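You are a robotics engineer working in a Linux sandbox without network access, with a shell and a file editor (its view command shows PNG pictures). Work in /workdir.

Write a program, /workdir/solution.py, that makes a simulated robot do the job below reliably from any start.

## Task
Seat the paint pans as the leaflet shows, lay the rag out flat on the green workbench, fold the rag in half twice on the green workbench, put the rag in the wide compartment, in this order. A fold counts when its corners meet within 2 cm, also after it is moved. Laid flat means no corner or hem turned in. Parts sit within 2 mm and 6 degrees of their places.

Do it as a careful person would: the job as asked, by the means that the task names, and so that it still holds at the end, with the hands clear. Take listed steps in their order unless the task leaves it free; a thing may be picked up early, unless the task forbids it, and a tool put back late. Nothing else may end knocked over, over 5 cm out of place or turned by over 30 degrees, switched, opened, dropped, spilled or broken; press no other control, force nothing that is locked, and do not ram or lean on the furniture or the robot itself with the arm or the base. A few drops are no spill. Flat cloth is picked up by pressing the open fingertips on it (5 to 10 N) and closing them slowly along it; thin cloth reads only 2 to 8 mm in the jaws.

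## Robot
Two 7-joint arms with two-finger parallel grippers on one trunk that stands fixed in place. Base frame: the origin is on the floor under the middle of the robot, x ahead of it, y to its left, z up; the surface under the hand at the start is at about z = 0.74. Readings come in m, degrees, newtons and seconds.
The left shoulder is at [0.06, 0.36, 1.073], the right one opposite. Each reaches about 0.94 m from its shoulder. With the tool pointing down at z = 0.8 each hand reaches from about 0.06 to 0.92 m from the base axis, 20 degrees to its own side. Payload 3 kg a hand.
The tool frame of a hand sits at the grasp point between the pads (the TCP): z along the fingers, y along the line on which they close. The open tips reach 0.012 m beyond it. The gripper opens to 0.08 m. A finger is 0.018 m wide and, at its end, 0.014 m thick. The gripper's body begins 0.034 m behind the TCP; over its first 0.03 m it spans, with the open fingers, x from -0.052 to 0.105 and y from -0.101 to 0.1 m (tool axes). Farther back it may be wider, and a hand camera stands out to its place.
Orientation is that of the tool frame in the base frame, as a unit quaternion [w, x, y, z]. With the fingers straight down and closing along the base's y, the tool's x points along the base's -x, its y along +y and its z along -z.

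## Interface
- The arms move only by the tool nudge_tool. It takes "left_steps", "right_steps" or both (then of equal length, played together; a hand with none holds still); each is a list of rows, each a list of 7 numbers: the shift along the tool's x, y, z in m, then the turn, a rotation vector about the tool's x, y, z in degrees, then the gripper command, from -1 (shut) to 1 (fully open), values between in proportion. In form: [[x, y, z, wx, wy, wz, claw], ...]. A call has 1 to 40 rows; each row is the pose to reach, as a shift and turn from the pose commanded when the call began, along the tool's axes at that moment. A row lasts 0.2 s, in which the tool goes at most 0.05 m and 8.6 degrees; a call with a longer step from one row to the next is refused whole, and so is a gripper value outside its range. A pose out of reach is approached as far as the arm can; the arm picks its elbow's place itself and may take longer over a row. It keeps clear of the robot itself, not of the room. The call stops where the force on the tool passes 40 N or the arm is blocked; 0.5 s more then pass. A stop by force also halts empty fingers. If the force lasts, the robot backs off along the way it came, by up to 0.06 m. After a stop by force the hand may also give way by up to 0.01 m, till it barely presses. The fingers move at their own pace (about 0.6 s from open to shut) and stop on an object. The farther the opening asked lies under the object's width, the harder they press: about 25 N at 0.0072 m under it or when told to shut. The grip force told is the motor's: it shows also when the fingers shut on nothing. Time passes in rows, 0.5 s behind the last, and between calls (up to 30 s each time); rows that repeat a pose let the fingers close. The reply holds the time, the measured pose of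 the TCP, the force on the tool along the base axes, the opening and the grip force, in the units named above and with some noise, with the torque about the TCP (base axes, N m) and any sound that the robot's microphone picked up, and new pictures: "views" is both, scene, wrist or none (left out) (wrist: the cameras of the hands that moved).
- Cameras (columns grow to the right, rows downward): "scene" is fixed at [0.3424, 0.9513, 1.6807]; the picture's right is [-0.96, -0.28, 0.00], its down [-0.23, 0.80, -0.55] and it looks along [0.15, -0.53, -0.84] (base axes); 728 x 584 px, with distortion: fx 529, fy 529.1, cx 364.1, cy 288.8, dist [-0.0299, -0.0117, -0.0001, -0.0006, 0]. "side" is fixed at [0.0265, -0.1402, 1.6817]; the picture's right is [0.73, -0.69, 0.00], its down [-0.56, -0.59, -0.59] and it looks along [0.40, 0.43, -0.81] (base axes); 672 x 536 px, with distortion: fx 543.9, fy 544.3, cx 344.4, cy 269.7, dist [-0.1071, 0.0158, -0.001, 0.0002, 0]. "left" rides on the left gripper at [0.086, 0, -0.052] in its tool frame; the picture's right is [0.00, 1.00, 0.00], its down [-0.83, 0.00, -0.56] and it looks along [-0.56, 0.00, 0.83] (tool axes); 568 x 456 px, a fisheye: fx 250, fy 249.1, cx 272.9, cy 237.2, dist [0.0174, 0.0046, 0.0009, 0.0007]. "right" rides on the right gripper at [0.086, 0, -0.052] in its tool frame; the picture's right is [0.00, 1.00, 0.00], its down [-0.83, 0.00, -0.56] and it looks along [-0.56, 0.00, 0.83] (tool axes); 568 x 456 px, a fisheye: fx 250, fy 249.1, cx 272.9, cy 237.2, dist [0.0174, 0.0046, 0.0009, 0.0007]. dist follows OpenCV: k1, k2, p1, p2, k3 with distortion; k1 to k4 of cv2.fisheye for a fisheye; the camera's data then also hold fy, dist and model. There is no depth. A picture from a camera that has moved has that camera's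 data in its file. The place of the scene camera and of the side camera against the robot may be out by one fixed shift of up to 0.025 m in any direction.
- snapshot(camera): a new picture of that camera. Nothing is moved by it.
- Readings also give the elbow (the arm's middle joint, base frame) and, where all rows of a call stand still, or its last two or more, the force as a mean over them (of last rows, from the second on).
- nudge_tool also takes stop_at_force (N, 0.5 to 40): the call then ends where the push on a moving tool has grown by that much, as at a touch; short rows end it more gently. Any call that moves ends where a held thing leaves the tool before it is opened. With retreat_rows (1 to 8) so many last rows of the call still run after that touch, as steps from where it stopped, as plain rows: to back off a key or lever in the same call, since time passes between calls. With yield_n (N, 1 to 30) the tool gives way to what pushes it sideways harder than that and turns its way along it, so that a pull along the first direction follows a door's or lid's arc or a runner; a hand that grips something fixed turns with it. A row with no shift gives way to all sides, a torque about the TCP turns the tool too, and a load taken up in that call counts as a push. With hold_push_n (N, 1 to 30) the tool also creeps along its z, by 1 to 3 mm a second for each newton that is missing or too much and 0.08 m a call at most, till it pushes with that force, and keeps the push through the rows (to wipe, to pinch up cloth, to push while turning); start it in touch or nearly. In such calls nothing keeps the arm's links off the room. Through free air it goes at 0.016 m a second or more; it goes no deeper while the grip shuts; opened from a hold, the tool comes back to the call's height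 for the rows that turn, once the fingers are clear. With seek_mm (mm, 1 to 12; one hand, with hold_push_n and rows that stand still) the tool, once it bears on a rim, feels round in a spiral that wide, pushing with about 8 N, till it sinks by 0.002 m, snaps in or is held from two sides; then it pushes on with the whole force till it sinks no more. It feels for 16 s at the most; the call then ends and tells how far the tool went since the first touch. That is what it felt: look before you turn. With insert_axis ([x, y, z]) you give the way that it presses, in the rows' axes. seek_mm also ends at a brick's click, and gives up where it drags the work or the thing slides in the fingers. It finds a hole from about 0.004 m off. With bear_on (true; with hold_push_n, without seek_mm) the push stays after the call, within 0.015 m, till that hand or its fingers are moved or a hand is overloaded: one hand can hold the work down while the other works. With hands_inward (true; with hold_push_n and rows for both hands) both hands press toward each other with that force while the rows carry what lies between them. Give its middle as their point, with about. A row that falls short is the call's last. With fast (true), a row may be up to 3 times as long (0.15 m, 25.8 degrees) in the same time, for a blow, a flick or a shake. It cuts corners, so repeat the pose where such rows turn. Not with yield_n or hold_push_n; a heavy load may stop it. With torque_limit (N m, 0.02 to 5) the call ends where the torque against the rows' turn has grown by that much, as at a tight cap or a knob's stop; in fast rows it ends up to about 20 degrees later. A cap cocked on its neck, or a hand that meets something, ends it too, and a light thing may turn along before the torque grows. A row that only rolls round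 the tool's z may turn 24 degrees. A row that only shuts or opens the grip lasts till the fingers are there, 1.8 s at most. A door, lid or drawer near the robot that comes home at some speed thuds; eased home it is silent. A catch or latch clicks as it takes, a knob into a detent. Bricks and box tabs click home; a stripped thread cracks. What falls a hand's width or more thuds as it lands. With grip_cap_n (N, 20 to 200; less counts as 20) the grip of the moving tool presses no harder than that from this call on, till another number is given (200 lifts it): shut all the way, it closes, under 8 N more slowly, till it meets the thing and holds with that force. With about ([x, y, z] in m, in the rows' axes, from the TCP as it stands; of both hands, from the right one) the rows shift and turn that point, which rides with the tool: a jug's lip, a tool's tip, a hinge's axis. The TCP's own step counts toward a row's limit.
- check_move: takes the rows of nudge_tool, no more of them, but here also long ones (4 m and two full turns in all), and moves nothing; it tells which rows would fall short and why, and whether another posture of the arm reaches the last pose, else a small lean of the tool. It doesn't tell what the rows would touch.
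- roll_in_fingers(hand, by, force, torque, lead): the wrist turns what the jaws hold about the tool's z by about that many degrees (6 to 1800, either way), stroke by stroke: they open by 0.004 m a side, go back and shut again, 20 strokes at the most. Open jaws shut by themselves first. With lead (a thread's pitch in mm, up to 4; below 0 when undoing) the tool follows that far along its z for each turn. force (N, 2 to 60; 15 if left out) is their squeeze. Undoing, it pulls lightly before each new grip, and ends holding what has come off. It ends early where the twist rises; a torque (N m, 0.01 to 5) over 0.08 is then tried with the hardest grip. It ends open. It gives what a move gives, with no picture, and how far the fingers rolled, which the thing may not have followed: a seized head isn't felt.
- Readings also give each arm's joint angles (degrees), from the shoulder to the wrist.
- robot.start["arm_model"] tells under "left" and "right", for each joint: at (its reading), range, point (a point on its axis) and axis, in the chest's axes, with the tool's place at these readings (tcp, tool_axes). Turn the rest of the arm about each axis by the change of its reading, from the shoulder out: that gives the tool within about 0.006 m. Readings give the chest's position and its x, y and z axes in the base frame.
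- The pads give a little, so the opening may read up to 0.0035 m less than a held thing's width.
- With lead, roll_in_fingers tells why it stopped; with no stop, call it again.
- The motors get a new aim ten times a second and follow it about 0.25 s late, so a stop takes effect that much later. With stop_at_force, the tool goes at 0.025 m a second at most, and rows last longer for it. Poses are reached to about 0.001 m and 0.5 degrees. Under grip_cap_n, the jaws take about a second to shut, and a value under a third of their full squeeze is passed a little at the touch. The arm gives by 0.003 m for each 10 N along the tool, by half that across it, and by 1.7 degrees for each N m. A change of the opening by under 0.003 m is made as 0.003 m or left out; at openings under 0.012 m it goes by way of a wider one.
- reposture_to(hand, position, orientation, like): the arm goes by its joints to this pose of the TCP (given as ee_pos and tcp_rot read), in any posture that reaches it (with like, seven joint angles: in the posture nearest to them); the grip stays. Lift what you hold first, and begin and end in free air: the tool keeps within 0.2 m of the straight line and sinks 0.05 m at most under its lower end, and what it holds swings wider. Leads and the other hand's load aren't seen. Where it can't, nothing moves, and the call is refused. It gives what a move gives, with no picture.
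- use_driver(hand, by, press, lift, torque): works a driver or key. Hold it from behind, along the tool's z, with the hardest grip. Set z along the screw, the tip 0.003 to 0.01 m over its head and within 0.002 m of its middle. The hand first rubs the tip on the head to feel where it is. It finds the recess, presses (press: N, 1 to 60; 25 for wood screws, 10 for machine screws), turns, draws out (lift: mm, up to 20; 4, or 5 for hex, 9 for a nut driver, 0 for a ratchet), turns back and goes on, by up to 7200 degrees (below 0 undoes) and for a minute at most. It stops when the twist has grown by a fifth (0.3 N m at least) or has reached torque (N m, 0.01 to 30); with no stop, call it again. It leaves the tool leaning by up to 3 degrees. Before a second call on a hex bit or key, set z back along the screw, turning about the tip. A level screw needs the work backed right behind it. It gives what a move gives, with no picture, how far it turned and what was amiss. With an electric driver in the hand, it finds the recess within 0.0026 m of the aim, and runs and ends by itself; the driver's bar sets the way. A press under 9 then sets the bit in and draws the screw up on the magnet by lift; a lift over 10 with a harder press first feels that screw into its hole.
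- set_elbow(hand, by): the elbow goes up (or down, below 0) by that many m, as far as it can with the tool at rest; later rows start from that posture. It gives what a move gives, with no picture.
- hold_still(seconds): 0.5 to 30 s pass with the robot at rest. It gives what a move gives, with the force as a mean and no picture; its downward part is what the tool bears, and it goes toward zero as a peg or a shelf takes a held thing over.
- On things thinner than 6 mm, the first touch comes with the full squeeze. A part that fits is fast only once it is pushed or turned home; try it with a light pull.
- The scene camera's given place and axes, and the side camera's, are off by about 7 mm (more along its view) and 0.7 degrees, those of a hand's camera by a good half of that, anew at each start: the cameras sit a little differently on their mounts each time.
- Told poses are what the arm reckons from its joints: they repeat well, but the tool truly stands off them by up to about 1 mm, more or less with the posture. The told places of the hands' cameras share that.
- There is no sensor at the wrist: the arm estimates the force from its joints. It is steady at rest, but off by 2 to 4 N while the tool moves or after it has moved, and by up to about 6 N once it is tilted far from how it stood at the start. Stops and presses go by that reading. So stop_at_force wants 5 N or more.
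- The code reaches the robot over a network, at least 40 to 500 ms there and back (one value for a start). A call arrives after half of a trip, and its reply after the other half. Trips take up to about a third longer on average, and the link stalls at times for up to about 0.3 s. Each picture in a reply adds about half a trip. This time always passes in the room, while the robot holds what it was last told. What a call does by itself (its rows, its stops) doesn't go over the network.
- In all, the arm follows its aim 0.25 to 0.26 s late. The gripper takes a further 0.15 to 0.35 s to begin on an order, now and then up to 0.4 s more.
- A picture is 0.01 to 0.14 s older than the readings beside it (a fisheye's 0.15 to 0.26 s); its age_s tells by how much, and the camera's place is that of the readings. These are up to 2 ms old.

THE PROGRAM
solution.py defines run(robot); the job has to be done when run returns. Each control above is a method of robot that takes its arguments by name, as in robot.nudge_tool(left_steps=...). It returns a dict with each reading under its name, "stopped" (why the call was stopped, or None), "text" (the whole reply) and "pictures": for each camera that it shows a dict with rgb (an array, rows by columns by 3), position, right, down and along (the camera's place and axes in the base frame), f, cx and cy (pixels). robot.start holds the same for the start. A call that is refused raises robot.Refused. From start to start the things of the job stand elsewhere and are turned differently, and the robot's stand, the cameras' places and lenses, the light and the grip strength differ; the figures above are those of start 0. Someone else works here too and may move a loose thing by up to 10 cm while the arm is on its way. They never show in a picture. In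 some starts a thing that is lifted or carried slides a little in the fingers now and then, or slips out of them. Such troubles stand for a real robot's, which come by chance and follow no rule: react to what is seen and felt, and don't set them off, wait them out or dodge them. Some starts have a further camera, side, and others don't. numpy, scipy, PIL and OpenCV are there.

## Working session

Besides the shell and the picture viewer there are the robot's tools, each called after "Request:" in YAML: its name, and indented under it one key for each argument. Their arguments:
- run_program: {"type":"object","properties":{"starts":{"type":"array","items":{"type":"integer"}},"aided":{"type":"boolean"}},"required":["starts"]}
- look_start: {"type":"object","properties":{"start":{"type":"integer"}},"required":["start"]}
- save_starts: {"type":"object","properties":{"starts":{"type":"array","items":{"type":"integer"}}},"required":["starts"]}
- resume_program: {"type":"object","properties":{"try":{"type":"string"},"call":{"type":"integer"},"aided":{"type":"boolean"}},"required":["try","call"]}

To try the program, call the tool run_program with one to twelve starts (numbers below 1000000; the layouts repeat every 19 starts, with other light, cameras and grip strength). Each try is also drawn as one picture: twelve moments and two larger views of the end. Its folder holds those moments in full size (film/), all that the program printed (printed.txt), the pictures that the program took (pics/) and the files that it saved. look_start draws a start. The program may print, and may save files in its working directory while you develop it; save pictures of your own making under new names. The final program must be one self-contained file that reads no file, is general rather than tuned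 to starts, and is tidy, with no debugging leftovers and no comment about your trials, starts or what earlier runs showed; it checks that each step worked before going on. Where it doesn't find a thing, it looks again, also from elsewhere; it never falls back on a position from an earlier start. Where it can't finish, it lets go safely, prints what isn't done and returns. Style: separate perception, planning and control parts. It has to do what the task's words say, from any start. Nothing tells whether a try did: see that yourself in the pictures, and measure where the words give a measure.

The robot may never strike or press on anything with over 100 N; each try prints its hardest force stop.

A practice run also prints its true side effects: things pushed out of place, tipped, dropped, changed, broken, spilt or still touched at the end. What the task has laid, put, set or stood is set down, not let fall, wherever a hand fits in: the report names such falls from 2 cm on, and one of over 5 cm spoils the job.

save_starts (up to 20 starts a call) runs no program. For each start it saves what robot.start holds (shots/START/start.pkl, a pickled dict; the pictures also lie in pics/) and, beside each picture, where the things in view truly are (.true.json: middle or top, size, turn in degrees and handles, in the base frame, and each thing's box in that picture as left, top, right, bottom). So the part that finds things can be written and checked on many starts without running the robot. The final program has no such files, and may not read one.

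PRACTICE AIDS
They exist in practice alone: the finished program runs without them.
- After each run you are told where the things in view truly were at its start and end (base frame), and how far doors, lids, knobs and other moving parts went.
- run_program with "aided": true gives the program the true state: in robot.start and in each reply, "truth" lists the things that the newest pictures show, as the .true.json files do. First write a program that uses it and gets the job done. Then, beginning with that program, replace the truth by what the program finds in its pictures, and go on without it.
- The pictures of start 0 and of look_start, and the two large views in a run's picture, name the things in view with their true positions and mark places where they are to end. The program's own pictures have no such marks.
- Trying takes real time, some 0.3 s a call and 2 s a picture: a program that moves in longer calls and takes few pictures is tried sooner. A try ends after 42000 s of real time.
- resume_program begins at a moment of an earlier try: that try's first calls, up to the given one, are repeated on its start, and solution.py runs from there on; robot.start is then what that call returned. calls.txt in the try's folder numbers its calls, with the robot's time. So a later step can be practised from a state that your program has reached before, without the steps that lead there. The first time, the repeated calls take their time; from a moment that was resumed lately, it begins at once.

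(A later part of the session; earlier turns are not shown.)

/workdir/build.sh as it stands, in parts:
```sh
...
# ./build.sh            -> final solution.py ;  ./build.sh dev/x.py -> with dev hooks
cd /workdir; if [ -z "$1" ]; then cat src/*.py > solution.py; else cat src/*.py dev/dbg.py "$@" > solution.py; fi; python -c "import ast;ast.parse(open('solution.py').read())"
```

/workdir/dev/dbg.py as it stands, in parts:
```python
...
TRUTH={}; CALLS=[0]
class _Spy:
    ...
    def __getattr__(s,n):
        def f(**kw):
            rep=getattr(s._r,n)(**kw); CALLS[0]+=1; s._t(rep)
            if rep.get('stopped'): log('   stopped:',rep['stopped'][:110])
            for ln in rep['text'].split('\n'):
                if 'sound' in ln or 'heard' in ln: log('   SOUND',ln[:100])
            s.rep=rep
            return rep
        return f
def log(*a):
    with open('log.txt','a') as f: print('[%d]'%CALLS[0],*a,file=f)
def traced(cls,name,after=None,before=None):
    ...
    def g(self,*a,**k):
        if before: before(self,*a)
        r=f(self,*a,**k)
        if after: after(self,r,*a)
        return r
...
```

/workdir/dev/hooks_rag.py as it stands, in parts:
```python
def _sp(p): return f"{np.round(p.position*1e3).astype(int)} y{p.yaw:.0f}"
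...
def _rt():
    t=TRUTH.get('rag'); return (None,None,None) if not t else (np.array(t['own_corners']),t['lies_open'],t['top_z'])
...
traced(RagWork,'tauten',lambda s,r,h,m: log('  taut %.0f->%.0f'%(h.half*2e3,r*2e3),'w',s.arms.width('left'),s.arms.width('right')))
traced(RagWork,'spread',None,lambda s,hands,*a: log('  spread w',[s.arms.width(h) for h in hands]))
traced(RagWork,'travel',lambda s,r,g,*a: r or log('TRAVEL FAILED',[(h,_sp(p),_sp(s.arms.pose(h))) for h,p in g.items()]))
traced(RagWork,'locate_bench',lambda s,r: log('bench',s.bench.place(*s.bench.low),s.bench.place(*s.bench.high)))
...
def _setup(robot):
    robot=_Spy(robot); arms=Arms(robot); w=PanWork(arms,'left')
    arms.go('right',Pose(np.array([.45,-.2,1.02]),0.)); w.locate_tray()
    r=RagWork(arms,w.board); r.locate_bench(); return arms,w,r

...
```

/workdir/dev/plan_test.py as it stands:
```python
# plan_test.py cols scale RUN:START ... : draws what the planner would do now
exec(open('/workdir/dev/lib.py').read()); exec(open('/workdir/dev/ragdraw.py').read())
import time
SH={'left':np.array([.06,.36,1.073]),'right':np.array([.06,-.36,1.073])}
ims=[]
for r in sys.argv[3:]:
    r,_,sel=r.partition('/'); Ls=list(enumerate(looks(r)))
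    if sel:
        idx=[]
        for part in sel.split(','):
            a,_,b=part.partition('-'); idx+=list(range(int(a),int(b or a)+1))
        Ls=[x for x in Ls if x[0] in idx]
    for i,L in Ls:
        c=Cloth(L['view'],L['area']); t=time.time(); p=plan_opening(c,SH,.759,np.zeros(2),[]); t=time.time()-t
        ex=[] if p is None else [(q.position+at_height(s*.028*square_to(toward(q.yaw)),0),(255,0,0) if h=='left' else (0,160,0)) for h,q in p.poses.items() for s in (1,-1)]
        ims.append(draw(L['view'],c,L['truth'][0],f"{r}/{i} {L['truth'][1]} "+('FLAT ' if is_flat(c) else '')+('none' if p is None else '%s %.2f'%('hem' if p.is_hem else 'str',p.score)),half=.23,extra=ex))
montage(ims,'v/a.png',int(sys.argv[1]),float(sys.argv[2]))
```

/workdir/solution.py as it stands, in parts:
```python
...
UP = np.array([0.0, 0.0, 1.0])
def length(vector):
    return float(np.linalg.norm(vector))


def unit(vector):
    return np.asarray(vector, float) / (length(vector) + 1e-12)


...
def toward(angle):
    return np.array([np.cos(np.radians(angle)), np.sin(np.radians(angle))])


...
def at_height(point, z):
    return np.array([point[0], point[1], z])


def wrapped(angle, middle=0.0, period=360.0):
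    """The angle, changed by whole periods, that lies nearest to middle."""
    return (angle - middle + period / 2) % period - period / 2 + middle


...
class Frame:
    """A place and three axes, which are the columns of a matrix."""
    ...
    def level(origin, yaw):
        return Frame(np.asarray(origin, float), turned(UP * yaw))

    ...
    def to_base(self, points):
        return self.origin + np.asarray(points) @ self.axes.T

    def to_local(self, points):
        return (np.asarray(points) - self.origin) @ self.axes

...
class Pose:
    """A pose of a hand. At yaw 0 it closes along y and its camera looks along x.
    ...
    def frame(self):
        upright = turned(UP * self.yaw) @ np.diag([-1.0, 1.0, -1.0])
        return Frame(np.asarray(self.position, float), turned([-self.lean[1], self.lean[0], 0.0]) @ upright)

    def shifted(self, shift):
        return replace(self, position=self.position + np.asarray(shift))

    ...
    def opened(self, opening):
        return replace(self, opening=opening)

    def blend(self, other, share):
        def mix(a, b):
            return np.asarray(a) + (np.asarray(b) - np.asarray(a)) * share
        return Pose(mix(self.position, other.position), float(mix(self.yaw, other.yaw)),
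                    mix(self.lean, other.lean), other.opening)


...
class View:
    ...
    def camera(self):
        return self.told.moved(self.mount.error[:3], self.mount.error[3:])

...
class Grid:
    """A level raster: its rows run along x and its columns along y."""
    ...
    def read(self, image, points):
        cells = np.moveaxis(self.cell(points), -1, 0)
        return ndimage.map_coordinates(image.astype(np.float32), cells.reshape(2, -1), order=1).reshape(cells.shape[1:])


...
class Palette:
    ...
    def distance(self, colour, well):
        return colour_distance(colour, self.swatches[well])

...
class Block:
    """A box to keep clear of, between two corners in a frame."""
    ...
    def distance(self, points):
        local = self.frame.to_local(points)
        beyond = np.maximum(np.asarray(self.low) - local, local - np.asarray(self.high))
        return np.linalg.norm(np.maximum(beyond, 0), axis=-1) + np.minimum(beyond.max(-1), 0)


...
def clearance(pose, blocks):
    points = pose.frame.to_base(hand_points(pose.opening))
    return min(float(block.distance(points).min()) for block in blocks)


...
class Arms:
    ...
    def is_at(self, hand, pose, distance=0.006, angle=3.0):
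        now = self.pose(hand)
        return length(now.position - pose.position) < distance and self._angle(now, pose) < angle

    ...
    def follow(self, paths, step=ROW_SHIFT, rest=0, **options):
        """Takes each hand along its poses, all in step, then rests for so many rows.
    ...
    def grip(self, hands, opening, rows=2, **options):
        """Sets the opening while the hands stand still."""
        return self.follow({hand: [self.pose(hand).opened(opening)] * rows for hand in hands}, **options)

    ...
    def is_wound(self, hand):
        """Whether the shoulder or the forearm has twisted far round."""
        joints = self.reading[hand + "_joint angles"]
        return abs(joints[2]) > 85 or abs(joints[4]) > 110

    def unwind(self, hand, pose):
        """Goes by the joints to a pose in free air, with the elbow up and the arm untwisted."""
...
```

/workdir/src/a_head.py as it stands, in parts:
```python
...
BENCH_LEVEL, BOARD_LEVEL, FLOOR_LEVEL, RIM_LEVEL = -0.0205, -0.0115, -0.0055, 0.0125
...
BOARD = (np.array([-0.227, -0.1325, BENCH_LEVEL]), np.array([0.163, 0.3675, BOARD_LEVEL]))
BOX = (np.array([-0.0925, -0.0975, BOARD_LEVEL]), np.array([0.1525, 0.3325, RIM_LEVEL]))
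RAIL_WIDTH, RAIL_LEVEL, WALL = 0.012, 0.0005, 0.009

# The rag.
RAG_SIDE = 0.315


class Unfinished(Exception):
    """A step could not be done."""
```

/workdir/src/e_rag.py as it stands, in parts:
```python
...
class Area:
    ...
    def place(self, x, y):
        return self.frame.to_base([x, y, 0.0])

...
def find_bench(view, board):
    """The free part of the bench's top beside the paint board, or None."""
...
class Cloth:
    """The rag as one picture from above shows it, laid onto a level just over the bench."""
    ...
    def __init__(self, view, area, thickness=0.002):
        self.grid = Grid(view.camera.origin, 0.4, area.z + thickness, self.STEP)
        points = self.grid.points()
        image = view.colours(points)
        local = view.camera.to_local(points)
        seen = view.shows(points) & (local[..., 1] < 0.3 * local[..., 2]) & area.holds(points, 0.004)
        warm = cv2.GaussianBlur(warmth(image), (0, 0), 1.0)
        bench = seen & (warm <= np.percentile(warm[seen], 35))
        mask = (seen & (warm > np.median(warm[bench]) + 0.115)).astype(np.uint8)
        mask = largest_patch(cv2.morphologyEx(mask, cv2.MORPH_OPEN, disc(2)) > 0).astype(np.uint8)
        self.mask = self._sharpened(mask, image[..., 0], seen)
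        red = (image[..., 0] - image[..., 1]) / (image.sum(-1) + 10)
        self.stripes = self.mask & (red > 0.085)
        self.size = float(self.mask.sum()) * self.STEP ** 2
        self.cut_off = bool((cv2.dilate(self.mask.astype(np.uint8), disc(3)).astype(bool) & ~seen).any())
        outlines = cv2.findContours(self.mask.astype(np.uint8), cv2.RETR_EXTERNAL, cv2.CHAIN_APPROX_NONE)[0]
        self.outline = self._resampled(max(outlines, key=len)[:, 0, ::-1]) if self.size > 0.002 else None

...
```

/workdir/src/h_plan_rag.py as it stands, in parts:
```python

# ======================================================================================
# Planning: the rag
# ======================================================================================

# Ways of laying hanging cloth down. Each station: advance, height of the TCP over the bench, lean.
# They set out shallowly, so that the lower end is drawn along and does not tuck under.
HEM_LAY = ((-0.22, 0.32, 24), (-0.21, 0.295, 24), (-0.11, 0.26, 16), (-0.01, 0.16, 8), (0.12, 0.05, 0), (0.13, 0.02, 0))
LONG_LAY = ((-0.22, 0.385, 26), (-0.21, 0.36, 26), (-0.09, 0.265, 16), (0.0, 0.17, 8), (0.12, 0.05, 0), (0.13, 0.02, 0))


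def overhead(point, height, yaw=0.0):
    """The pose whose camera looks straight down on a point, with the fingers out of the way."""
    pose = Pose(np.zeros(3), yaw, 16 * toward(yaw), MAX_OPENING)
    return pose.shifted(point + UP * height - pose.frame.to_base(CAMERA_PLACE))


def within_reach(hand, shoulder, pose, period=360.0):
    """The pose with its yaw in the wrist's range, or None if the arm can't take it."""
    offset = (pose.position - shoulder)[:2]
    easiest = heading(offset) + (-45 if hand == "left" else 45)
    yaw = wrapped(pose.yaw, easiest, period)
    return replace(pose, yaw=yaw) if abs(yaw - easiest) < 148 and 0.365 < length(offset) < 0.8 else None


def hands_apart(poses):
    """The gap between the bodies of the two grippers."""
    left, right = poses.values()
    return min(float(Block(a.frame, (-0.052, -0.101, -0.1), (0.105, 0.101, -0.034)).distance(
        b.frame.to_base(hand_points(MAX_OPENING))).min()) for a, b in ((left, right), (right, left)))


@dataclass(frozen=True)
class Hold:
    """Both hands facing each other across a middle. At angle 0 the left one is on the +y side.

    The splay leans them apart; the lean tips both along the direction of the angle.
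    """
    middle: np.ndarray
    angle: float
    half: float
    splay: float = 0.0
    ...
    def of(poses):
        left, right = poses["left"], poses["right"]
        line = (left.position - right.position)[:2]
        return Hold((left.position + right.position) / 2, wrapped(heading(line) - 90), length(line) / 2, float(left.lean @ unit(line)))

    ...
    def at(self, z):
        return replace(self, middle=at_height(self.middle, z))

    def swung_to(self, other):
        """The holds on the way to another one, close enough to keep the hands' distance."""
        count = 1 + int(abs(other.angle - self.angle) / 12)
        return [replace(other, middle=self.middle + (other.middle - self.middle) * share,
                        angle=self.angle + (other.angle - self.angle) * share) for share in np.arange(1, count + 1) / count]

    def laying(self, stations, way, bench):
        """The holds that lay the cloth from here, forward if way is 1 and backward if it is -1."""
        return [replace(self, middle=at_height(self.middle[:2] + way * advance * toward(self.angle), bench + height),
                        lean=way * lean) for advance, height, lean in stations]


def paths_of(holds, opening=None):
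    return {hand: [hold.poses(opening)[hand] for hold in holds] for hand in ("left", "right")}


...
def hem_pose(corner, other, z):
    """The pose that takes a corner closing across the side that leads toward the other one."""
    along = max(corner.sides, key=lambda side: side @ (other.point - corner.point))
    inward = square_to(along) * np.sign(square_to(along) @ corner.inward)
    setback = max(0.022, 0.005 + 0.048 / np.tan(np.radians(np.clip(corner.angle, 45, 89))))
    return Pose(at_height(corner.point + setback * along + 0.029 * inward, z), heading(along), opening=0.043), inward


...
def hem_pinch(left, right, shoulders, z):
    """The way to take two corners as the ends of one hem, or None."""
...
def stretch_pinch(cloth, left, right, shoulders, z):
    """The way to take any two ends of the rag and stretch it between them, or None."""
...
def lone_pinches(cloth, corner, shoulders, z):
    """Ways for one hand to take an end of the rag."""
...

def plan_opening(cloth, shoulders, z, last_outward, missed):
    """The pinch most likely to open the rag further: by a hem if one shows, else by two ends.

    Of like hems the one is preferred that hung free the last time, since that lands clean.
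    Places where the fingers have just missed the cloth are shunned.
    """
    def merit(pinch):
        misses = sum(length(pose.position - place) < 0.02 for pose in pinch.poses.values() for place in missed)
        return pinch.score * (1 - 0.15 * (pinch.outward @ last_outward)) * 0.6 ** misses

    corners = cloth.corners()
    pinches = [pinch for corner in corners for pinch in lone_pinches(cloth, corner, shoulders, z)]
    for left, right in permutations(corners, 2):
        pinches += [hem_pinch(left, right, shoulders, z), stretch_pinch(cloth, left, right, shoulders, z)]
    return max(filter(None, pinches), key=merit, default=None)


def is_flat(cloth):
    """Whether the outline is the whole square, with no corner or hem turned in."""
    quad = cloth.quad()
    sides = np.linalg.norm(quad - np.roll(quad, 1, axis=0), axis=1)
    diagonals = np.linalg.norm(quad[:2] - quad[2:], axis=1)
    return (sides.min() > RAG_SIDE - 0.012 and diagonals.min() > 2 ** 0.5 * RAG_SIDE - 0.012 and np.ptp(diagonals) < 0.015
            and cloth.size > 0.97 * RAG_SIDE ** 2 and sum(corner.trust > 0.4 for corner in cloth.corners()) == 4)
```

View /workdir/v/a.png

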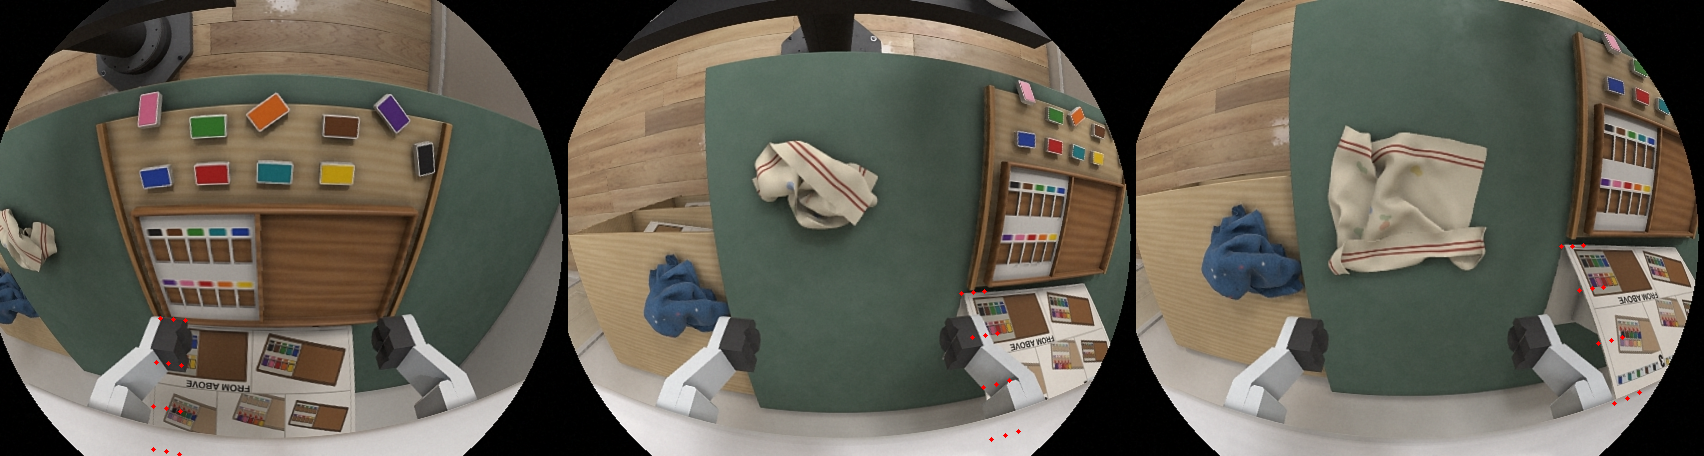

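```bash
cd /workdir && python - <<'E'
s=open('src/a_head.py').read()
s=s.replace("RAIL_WIDTH,","LEAFLET = (np.array([0.205, -0.128, BENCH_LEVEL]), np.array([0.45, 0.36, 0.2]))\nRAIL_WIDTH,")
open('src/a_head.py','w').write(s)

s=open('src/e_rag.py').read()
s=s.replace("        self.grid = Grid(view.camera.origin, 0.4","        self.area = area\n        self.grid = Grid(view.camera.origin, 0.4")
open('src/e_rag.py','w').write(s)

s=open('src/h_plan_rag.py').read()
a=s.index('HEM_LAY ='); b=s.index('def overhead')
s=s[:a]+'''HEM_LAY = ((-0.235, 0.32, 27), (-0.225, 0.295, 27), (-0.125, 0.26, 18), (-0.025, 0.16, 9), (0.105, 0.05, 0), (0.115, 0.02, 0))
LONG_LAY = ((-0.235, 0.385, 29), (-0.225, 0.36, 29), (-0.105, 0.265, 18), (-0.015, 0.17, 9), (0.105, 0.05, 0), (0.115, 0.02, 0))
SETBACK = 0.022


'''+s[b:]
s=s.replace("setback = max(0.022, 0.005 + 0.048 / np.tan(np.radians(np.clip(corner.angle, 45, 89))))","setback = max(SETBACK, 0.005 + 0.048 / np.tan(np.radians(np.clip(corner.angle, 45, 89))))")
a=s.index('def plan_opening'); b=s.index('def is_flat')
s=s[:a]+'''def plan_opening(cloth, shoulders, obstacles, z, last_outward, missed):
    """The pinch most likely to open the rag further: by a hem if one shows, else by two ends.

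    Of like hems the one is preferred that hung free the last time, since that lands clean.
    Places where the fingers have just missed the cloth are shunned.
    """
    def merit(pinch):
        value = pinch.score * (1 - 0.15 * (pinch.outward @ last_outward))
        for hand, pose in pinch.poses.items():
            reach = length((pose.position - shoulders[hand])[:2])
            value *= np.exp(-(max(0.0, reach - 0.75, 0.41 - reach) / 0.06) ** 2)
            value *= 0.5 ** sum(length(pose.position - place) < 0.02 for place in missed)
        return value

    def has_room(pinch):
        return all(cloth.area.holds(pose.position, 0.03) and clearance(pose, obstacles) > 0.005 for pose in pinch.poses.values())

    corners = cloth.corners()
    pinches = [pinch for corner in corners for pinch in lone_pinches(cloth, corner, shoulders, z)]
    for left, right in permutations(corners, 2):
        pinches += [hem_pinch(left, right, shoulders, z), stretch_pinch(cloth, left, right, shoulders, z)]
    return max(filter(has_room, filter(None, pinches)), key=merit, default=None)


'''+s[b:]
open('src/h_plan_rag.py','w').write(s)

open('src/n_rag.py','w').write('''

# ======================================================================================
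# Control: the rag
# ======================================================================================

class RagWork:
    """Opens the rag out on the bench, folds it twice and lays it in the wide compartment."""

    TOUCH_HEIGHT = 0.019
    SAFE_HEIGHT = 0.15
    LEAST_HOLD = 0.0008

    def __init__(self, arms, board):
        self.arms, self.board = arms, board
        self.obstacles = [Block(board, *pair) for pair in (BOARD, BOX, LEAFLET)]
        self.bench = None
        self.home = None
        self.spot = None

    # Moving and looking.

    def travel(self, goals):
        """Takes empty hands to their poses by way of a height that clears the rag."""
        paths, safe = {}, self.board.origin[2] + BENCH_LEVEL + self.SAFE_HEIGHT
        for hand, goal in goals.items():
            if self.arms.is_wound(hand):
                self.arms.unwind(hand, self.aside(hand))
            now = self.arms.pose(hand)
            paths[hand] = [now.at(max(now.position[2], safe)), goal.at(max(goal.position[2], safe)), goal]
        self.arms.follow(paths, rest=2)
        return all(self.arms.is_at(hand, goal) for hand, goal in goals.items())

    def wide_holds(self, poses):
        """The holds that swing both hands, well apart and facing each other, from square on to over these poses."""
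        near = Hold.of(poses)
        wide = replace(near, half=max(near.half, 0.125), splay=0.0).at(self.bench.z + self.SAFE_HEIGHT)
        square = replace(wide, angle=wide.angle - np.sign(wide.angle) * max(0.0, abs(wide.angle) - 20))
        return [square] + square.swung_to(wide)

    def approach(self, poses):
        """Brings one hand or both to just over their poses. Tells whether they got there."""
        hovers = {hand: pose.shifted(UP * 0.07) for hand, pose in poses.items()}
        if len(poses) == 1:
            self.travel({hand: self.aside(hand) for hand in self.arms.shoulders if hand not in poses})
            return self.travel(hovers)
        holds = self.wide_holds(poses)
        if self.travel(holds[0].poses(poses["left"].opening)):
            self.arms.follow({hand: path + [hovers[hand]] for hand, path in paths_of(holds).items()}, rest=2)
        return all(self.arms.is_at(hand, hover) for hand, hover in hovers.items())

    def part_hands(self):
        """Swings hands that stand one behind the other back to their own sides."""
        poses = {hand: self.arms.pose(hand) for hand in self.arms.shoulders}
        if (poses["left"].position - poses["right"].position)[1] < 0.22:
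            self.arms.follow(paths_of(self.wide_holds(poses)[::-1]))

    def aside(self, hand):
        """A pose in which a hand is out of the other's way and out of its pictures."""
        side = 1 if hand == "left" else -1
        return Pose(self.board.to_base([-0.1, BOARD[0][1] - 0.25 + 0.36 * side, 0.26]), -30.0 * side)

    def view_from(self, pose):
        right = self.aside("right")
        self.travel({"left": pose} if self.arms.is_at("right", right, 0.03, 10) else {"left": pose, "right": right})
        return self.arms.look("left")

    def over(self, point, height=0.4):
        """The pose, within the left arm's reach, that best looks down on a point."""
        pose = overhead(point, height)
        offset = at_height(pose.position - self.arms.shoulders["left"], 0.0)
        return pose.shifted(-max(0.0, length(offset) - 0.69) * unit(offset))

    def locate_bench(self):
        """Finds the free part of the bench, and on it the home for the rag, in easy reach of both arms."""
        for x in (-0.08, 0.05, -0.15):
            view = self.view_from(self.over(self.board.to_base([x, BOARD[0][1] - 0.25, BENCH_LEVEL]), 0.42))
            self.bench = find_bench(view, self.board)
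            if self.bench is not None:
                shoulder = self.bench.frame.to_local(self.arms.shoulders["left"])
                self.home = self.spot = self.bench.place(max(shoulder[0] + 0.525, self.bench.low[0] + 0.24), self.bench.low[1] + 0.21)
                return
        raise Unfinished("the free part of the workbench was not found")

    def look(self, height=0.4):
        """Sees the whole rag from straight above."""
        elsewhere = iter(([0.0, 0.04, 0.0], [-0.14, 0.04, 0.0], [0.14, 0.04, 0.0]) * 2)
        for _ in range(6):
            pose = self.over(self.spot, height)
            cloth = Cloth(self.view_from(pose), self.bench)
            if cloth.outline is None:
                self.spot, height = self.home + next(elsewhere), 0.44
                continue
            self.spot = at_height(cloth.middle, self.bench.z)
            if length(self.over(self.spot, height).position - pose.position) < (0.02 if cloth.cut_off else 0.06):
                return cloth
        raise Unfinished("the rag was not found on the workbench")

    # Handling.

    def holding(self):
        return [hand for hand, opening in self.arms.openings.items() if opening == 0 and self.arms.width(hand) > self.LEAST_HOLD]

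    def pinch(self, poses, push=7):
        """Presses the open fingers on the cloth and shuts them. Tells whether all hands hold it."""
        arms = self.arms
        if not self.approach(poses):
            return False
        arms.follow({hand: [pose] for hand, pose in poses.items()}, step=0.025)
        arms.grip(poses, None, rows=7, hold_push_n=push)
        arms.grip(poses, 0.0, hold_push_n=push, grip_cap_n=60)
        return set(self.holding()) == set(poses)

    def carry(self, paths, **options):
        """Follows the paths with the rag. Tells whether all hands still hold it."""
        self.arms.follow(paths, **options)
        return set(paths) <= set(self.holding())

    def rise(self, hands, height):
        return self.carry({hand: [self.arms.pose(hand).shifted(UP * height)] for hand in hands}, step=0.025)

    def spread(self, hands, forward, opening=0.05, onward=0.02):
        """Lets go on the bench so that the fingers smooth their pleat out toward the free edge."""
        arms = self.arms
        arms.grip(hands, None, rows=6, hold_push_n=5)
        strokes = [(width / 2, width) for width in np.linspace(0.012, opening, 8)] + [(opening / 2 + onward, opening)]
        arms.follow({hand: [arms.pose(hand).shifted(at_height(forward * advance, 0.0)).opened(width)
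                            for advance, width in strokes] for hand in hands}, step=0.008, rest=2, hold_push_n=5)
        self.rise(hands, 0.08)

    def let_go(self):
        """Lowers what the hands still hold onto the bench, opens them and takes them clear."""
        arms, hands = self.arms, list(self.arms.shoulders)
        lowered = {hand: [arms.pose(hand).at(min(arms.pose(hand).position[2], self.bench.z + 0.05))] for hand in self.holding()}
        if lowered:
            arms.follow(lowered, step=0.02)
        arms.grip(hands, 0.05)
        self.rise(hands, 0.06)
        self.part_hands()

    # Opening the rag out.

    def lay_flat(self):
        outward, missed = np.zeros(2), []
        for _ in range(LAYS):
            cloth = self.look()
            if is_flat(cloth):
                return cloth
            pinch = plan_opening(cloth, self.arms.shoulders, self.obstacles, self.bench.z + self.TOUCH_HEIGHT, outward, missed)
            if pinch is None:
                raise Unfinished("the rag lies out of reach")
            if self.pinch(pinch.poses):
                outward = self.lay_by_both(pinch) if len(pinch.poses) == 2 else self.lay_by_one()
                missed = []
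            else:
                missed += [pose.position for hand, pose in pinch.poses.items() if hand not in self.holding()]
                self.let_go()
        raise Unfinished("the rag does not lie flat")

    def lay_by_one(self):
        """Draws the rag out along the bench with the one hand that holds it. Gives the way it was drawn."""
        arms, holding, forward = self.arms, self.holding(), toward(self.board.yaw)
        for hand in holding:
            other = "right" if hand == "left" else "left"
            self.rise([hand, other], max(0.0, self.bench.z + self.SAFE_HEIGHT - arms.pose(hand).position[2]))
            self.part_hands()
            self.travel({other: self.aside(other).opened(0.05)})
            yaw = wrapped(self.board.yaw + 90, arms.pose(hand).yaw, 180)
            path = [Pose(self.home + at_height(advance * forward, height), yaw, lean * forward) for advance, height, lean in LONG_LAY]
            raised = arms.pose(hand).blend(path[0], 0.3).at(path[0].position[2])
            if self.carry({hand: [raised, path[0]]}, step=0.03, rest=5) and self.carry({hand: path[1:]}, step=0.018):
                self.spread([hand], forward)
                self.spot = self.home
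                return forward
        self.let_go()
        return np.zeros(2)

    def lay_by_both(self, pinch):
        """Hangs the rag from both hands and draws it out, free edge first. Gives the way it was drawn."""
        stations = HEM_LAY if pinch.is_hem else LONG_LAY
        taken = Hold.of({hand: self.arms.pose(hand) for hand in pinch.poses})
        way = 1 if pinch.outward @ toward(taken.angle) > 0 else -1
        hanging = replace(taken, middle=self.home + UP * stations[0][1], angle=self.board.yaw)
        lifted = taken.at(self.bench.z + 0.27)
        if not (self.rise(pinch.poses, 0.05) and self.carry(paths_of([lifted] + lifted.swung_to(hanging)), step=0.03)):
            return self.lay_by_one()
        half = self.tauten(hanging, RAG_SIDE / 2 - SETBACK if pinch.is_hem else 0.16)
        holds = replace(hanging, half=half, splay=0.0 if half > 0.07 else taken.splay).laying(stations, way, self.bench.z)
        if len(self.holding()) < 2 or not self.carry(paths_of(holds[:1]), step=0.025, rest=5):
            return self.lay_by_one()
        if not self.carry(paths_of(holds[1:]), step=0.015):
            self.arms.follow(paths_of(holds[-1:]), step=0.015)
        self.spread(pinch.poses, way * toward(hanging.angle))
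        self.spot = self.home
        return way * toward(hanging.angle)

    def tauten(self, hold, most):
        """Draws the hands apart till the cloth between them is straight. Gives half of their distance."""
        if hold.half > most - 0.008:
            return hold.half
        if self.arms.follow(paths_of([replace(hold, half=most - 0.003)]), step=0.005, stop_at_force=6):
            return most - 0.003
        return length(self.arms.pose("left").position - self.arms.pose("right").position) / 2 - 0.003
''')
s=open('src/a_head.py').read()
s=s.replace("RAG_SIDE = 0.315\n","RAG_SIDE = 0.315\nLAYS = 24\n"); open('src/a_head.py','w').write(s)
s=open('dev/dbg.py').read()
s=s.replace("            for ln in rep['text'].split('\\n'):\n","            for ln in rep['text'].split('\\n'):\n                if 'short' in ln and not rep.get('stopped'): log('   SHORT',ln[:260])\n")
s=s.replace("rep['stopped'][:110]","rep['stopped'][8:90]")
open('dev/dbg.py','w').write(s)
s=open('dev/plan_test.py').read(); s=s.replace("SH,.759","SH,[Block(Frame.level([9,9,9],0),*BOX)],.759"); open('dev/plan_test.py','w').write(s)
s=open('dev/hooks_rag.py').read()
s=s.replace("traced(RagWork,'spread',None,lambda s,hands,*a: log('  spread w',[s.arms.width(h) for h in hands]))\n","traced(RagWork,'lay_by_one',None,lambda s: log('  LAY BY ONE',s.holding()))\ntraced(RagWork,'approach',lambda s,r,g: r or log('APPROACH FAILED',[(h,_sp(p),_sp(s.arms.pose(h))) for h,p in g.items()]))\n")
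open('dev/hooks_rag.py','w').write(s)
E
cat > dev/r2.py <<'E'
LAYS=13
_V=[0]; _flat=is_flat
def is_flat(c):
    global SETBACK
    log('  == after',_VN[0],'flat',_flat(c),'open',_rt()[1],'trust',sorted(round(k.trust,2) for k in c.corners())[-4:])
    _V[0]+=1; SETBACK=(.022,.013)[(_V[0]//2)%2]; _VN[0]='%s%d'%('FR'[(_V[0]//4+_V[1])%2],SETBACK*1000)
    return False
_VN=['-']
def _spread(self,hands,forward,opening=.05,onward=.02):
    arms=self.arms; arms.grip(hands,None,rows=6,hold_push_n=5)
    if _VN[0][0]=='F': strokes=[(w/2,w) for w in np.linspace(.012,opening,8)]+[(opening/2+onward,opening)]
    else: strokes=[(-w/2,w) for w in np.linspace(.012,opening,8)]+[(-opening/2,opening)]*2+[(opening/2+onward,opening)]
    arms.follow({h:[arms.pose(h).shifted(at_height(forward*a,0.)).opened(w) for a,w in strokes] for h in hands},step=.008,rest=2,hold_push_n=5)
    self.rise(hands,.08)
RagWork.spread=_spread
def run(robot):
    arms,w,r=_setup(robot); k=int(abs(TRUTH['rag']['centre'][0])*1000); _V[0]=k%4; _V.append((k//4)%2)
    try: r.lay_flat()
    except Unfinished as e: print(e)
    is_flat(r.look())
    log('done',arms.reading['clock'],'real %.0f'%(_time.time()-_T0))
E
./build.sh dev/hooks_rag.py dev/r2.py && python -c "import ast;ast.parse(open('solution.py').read())"
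```

```text
(no output)
```

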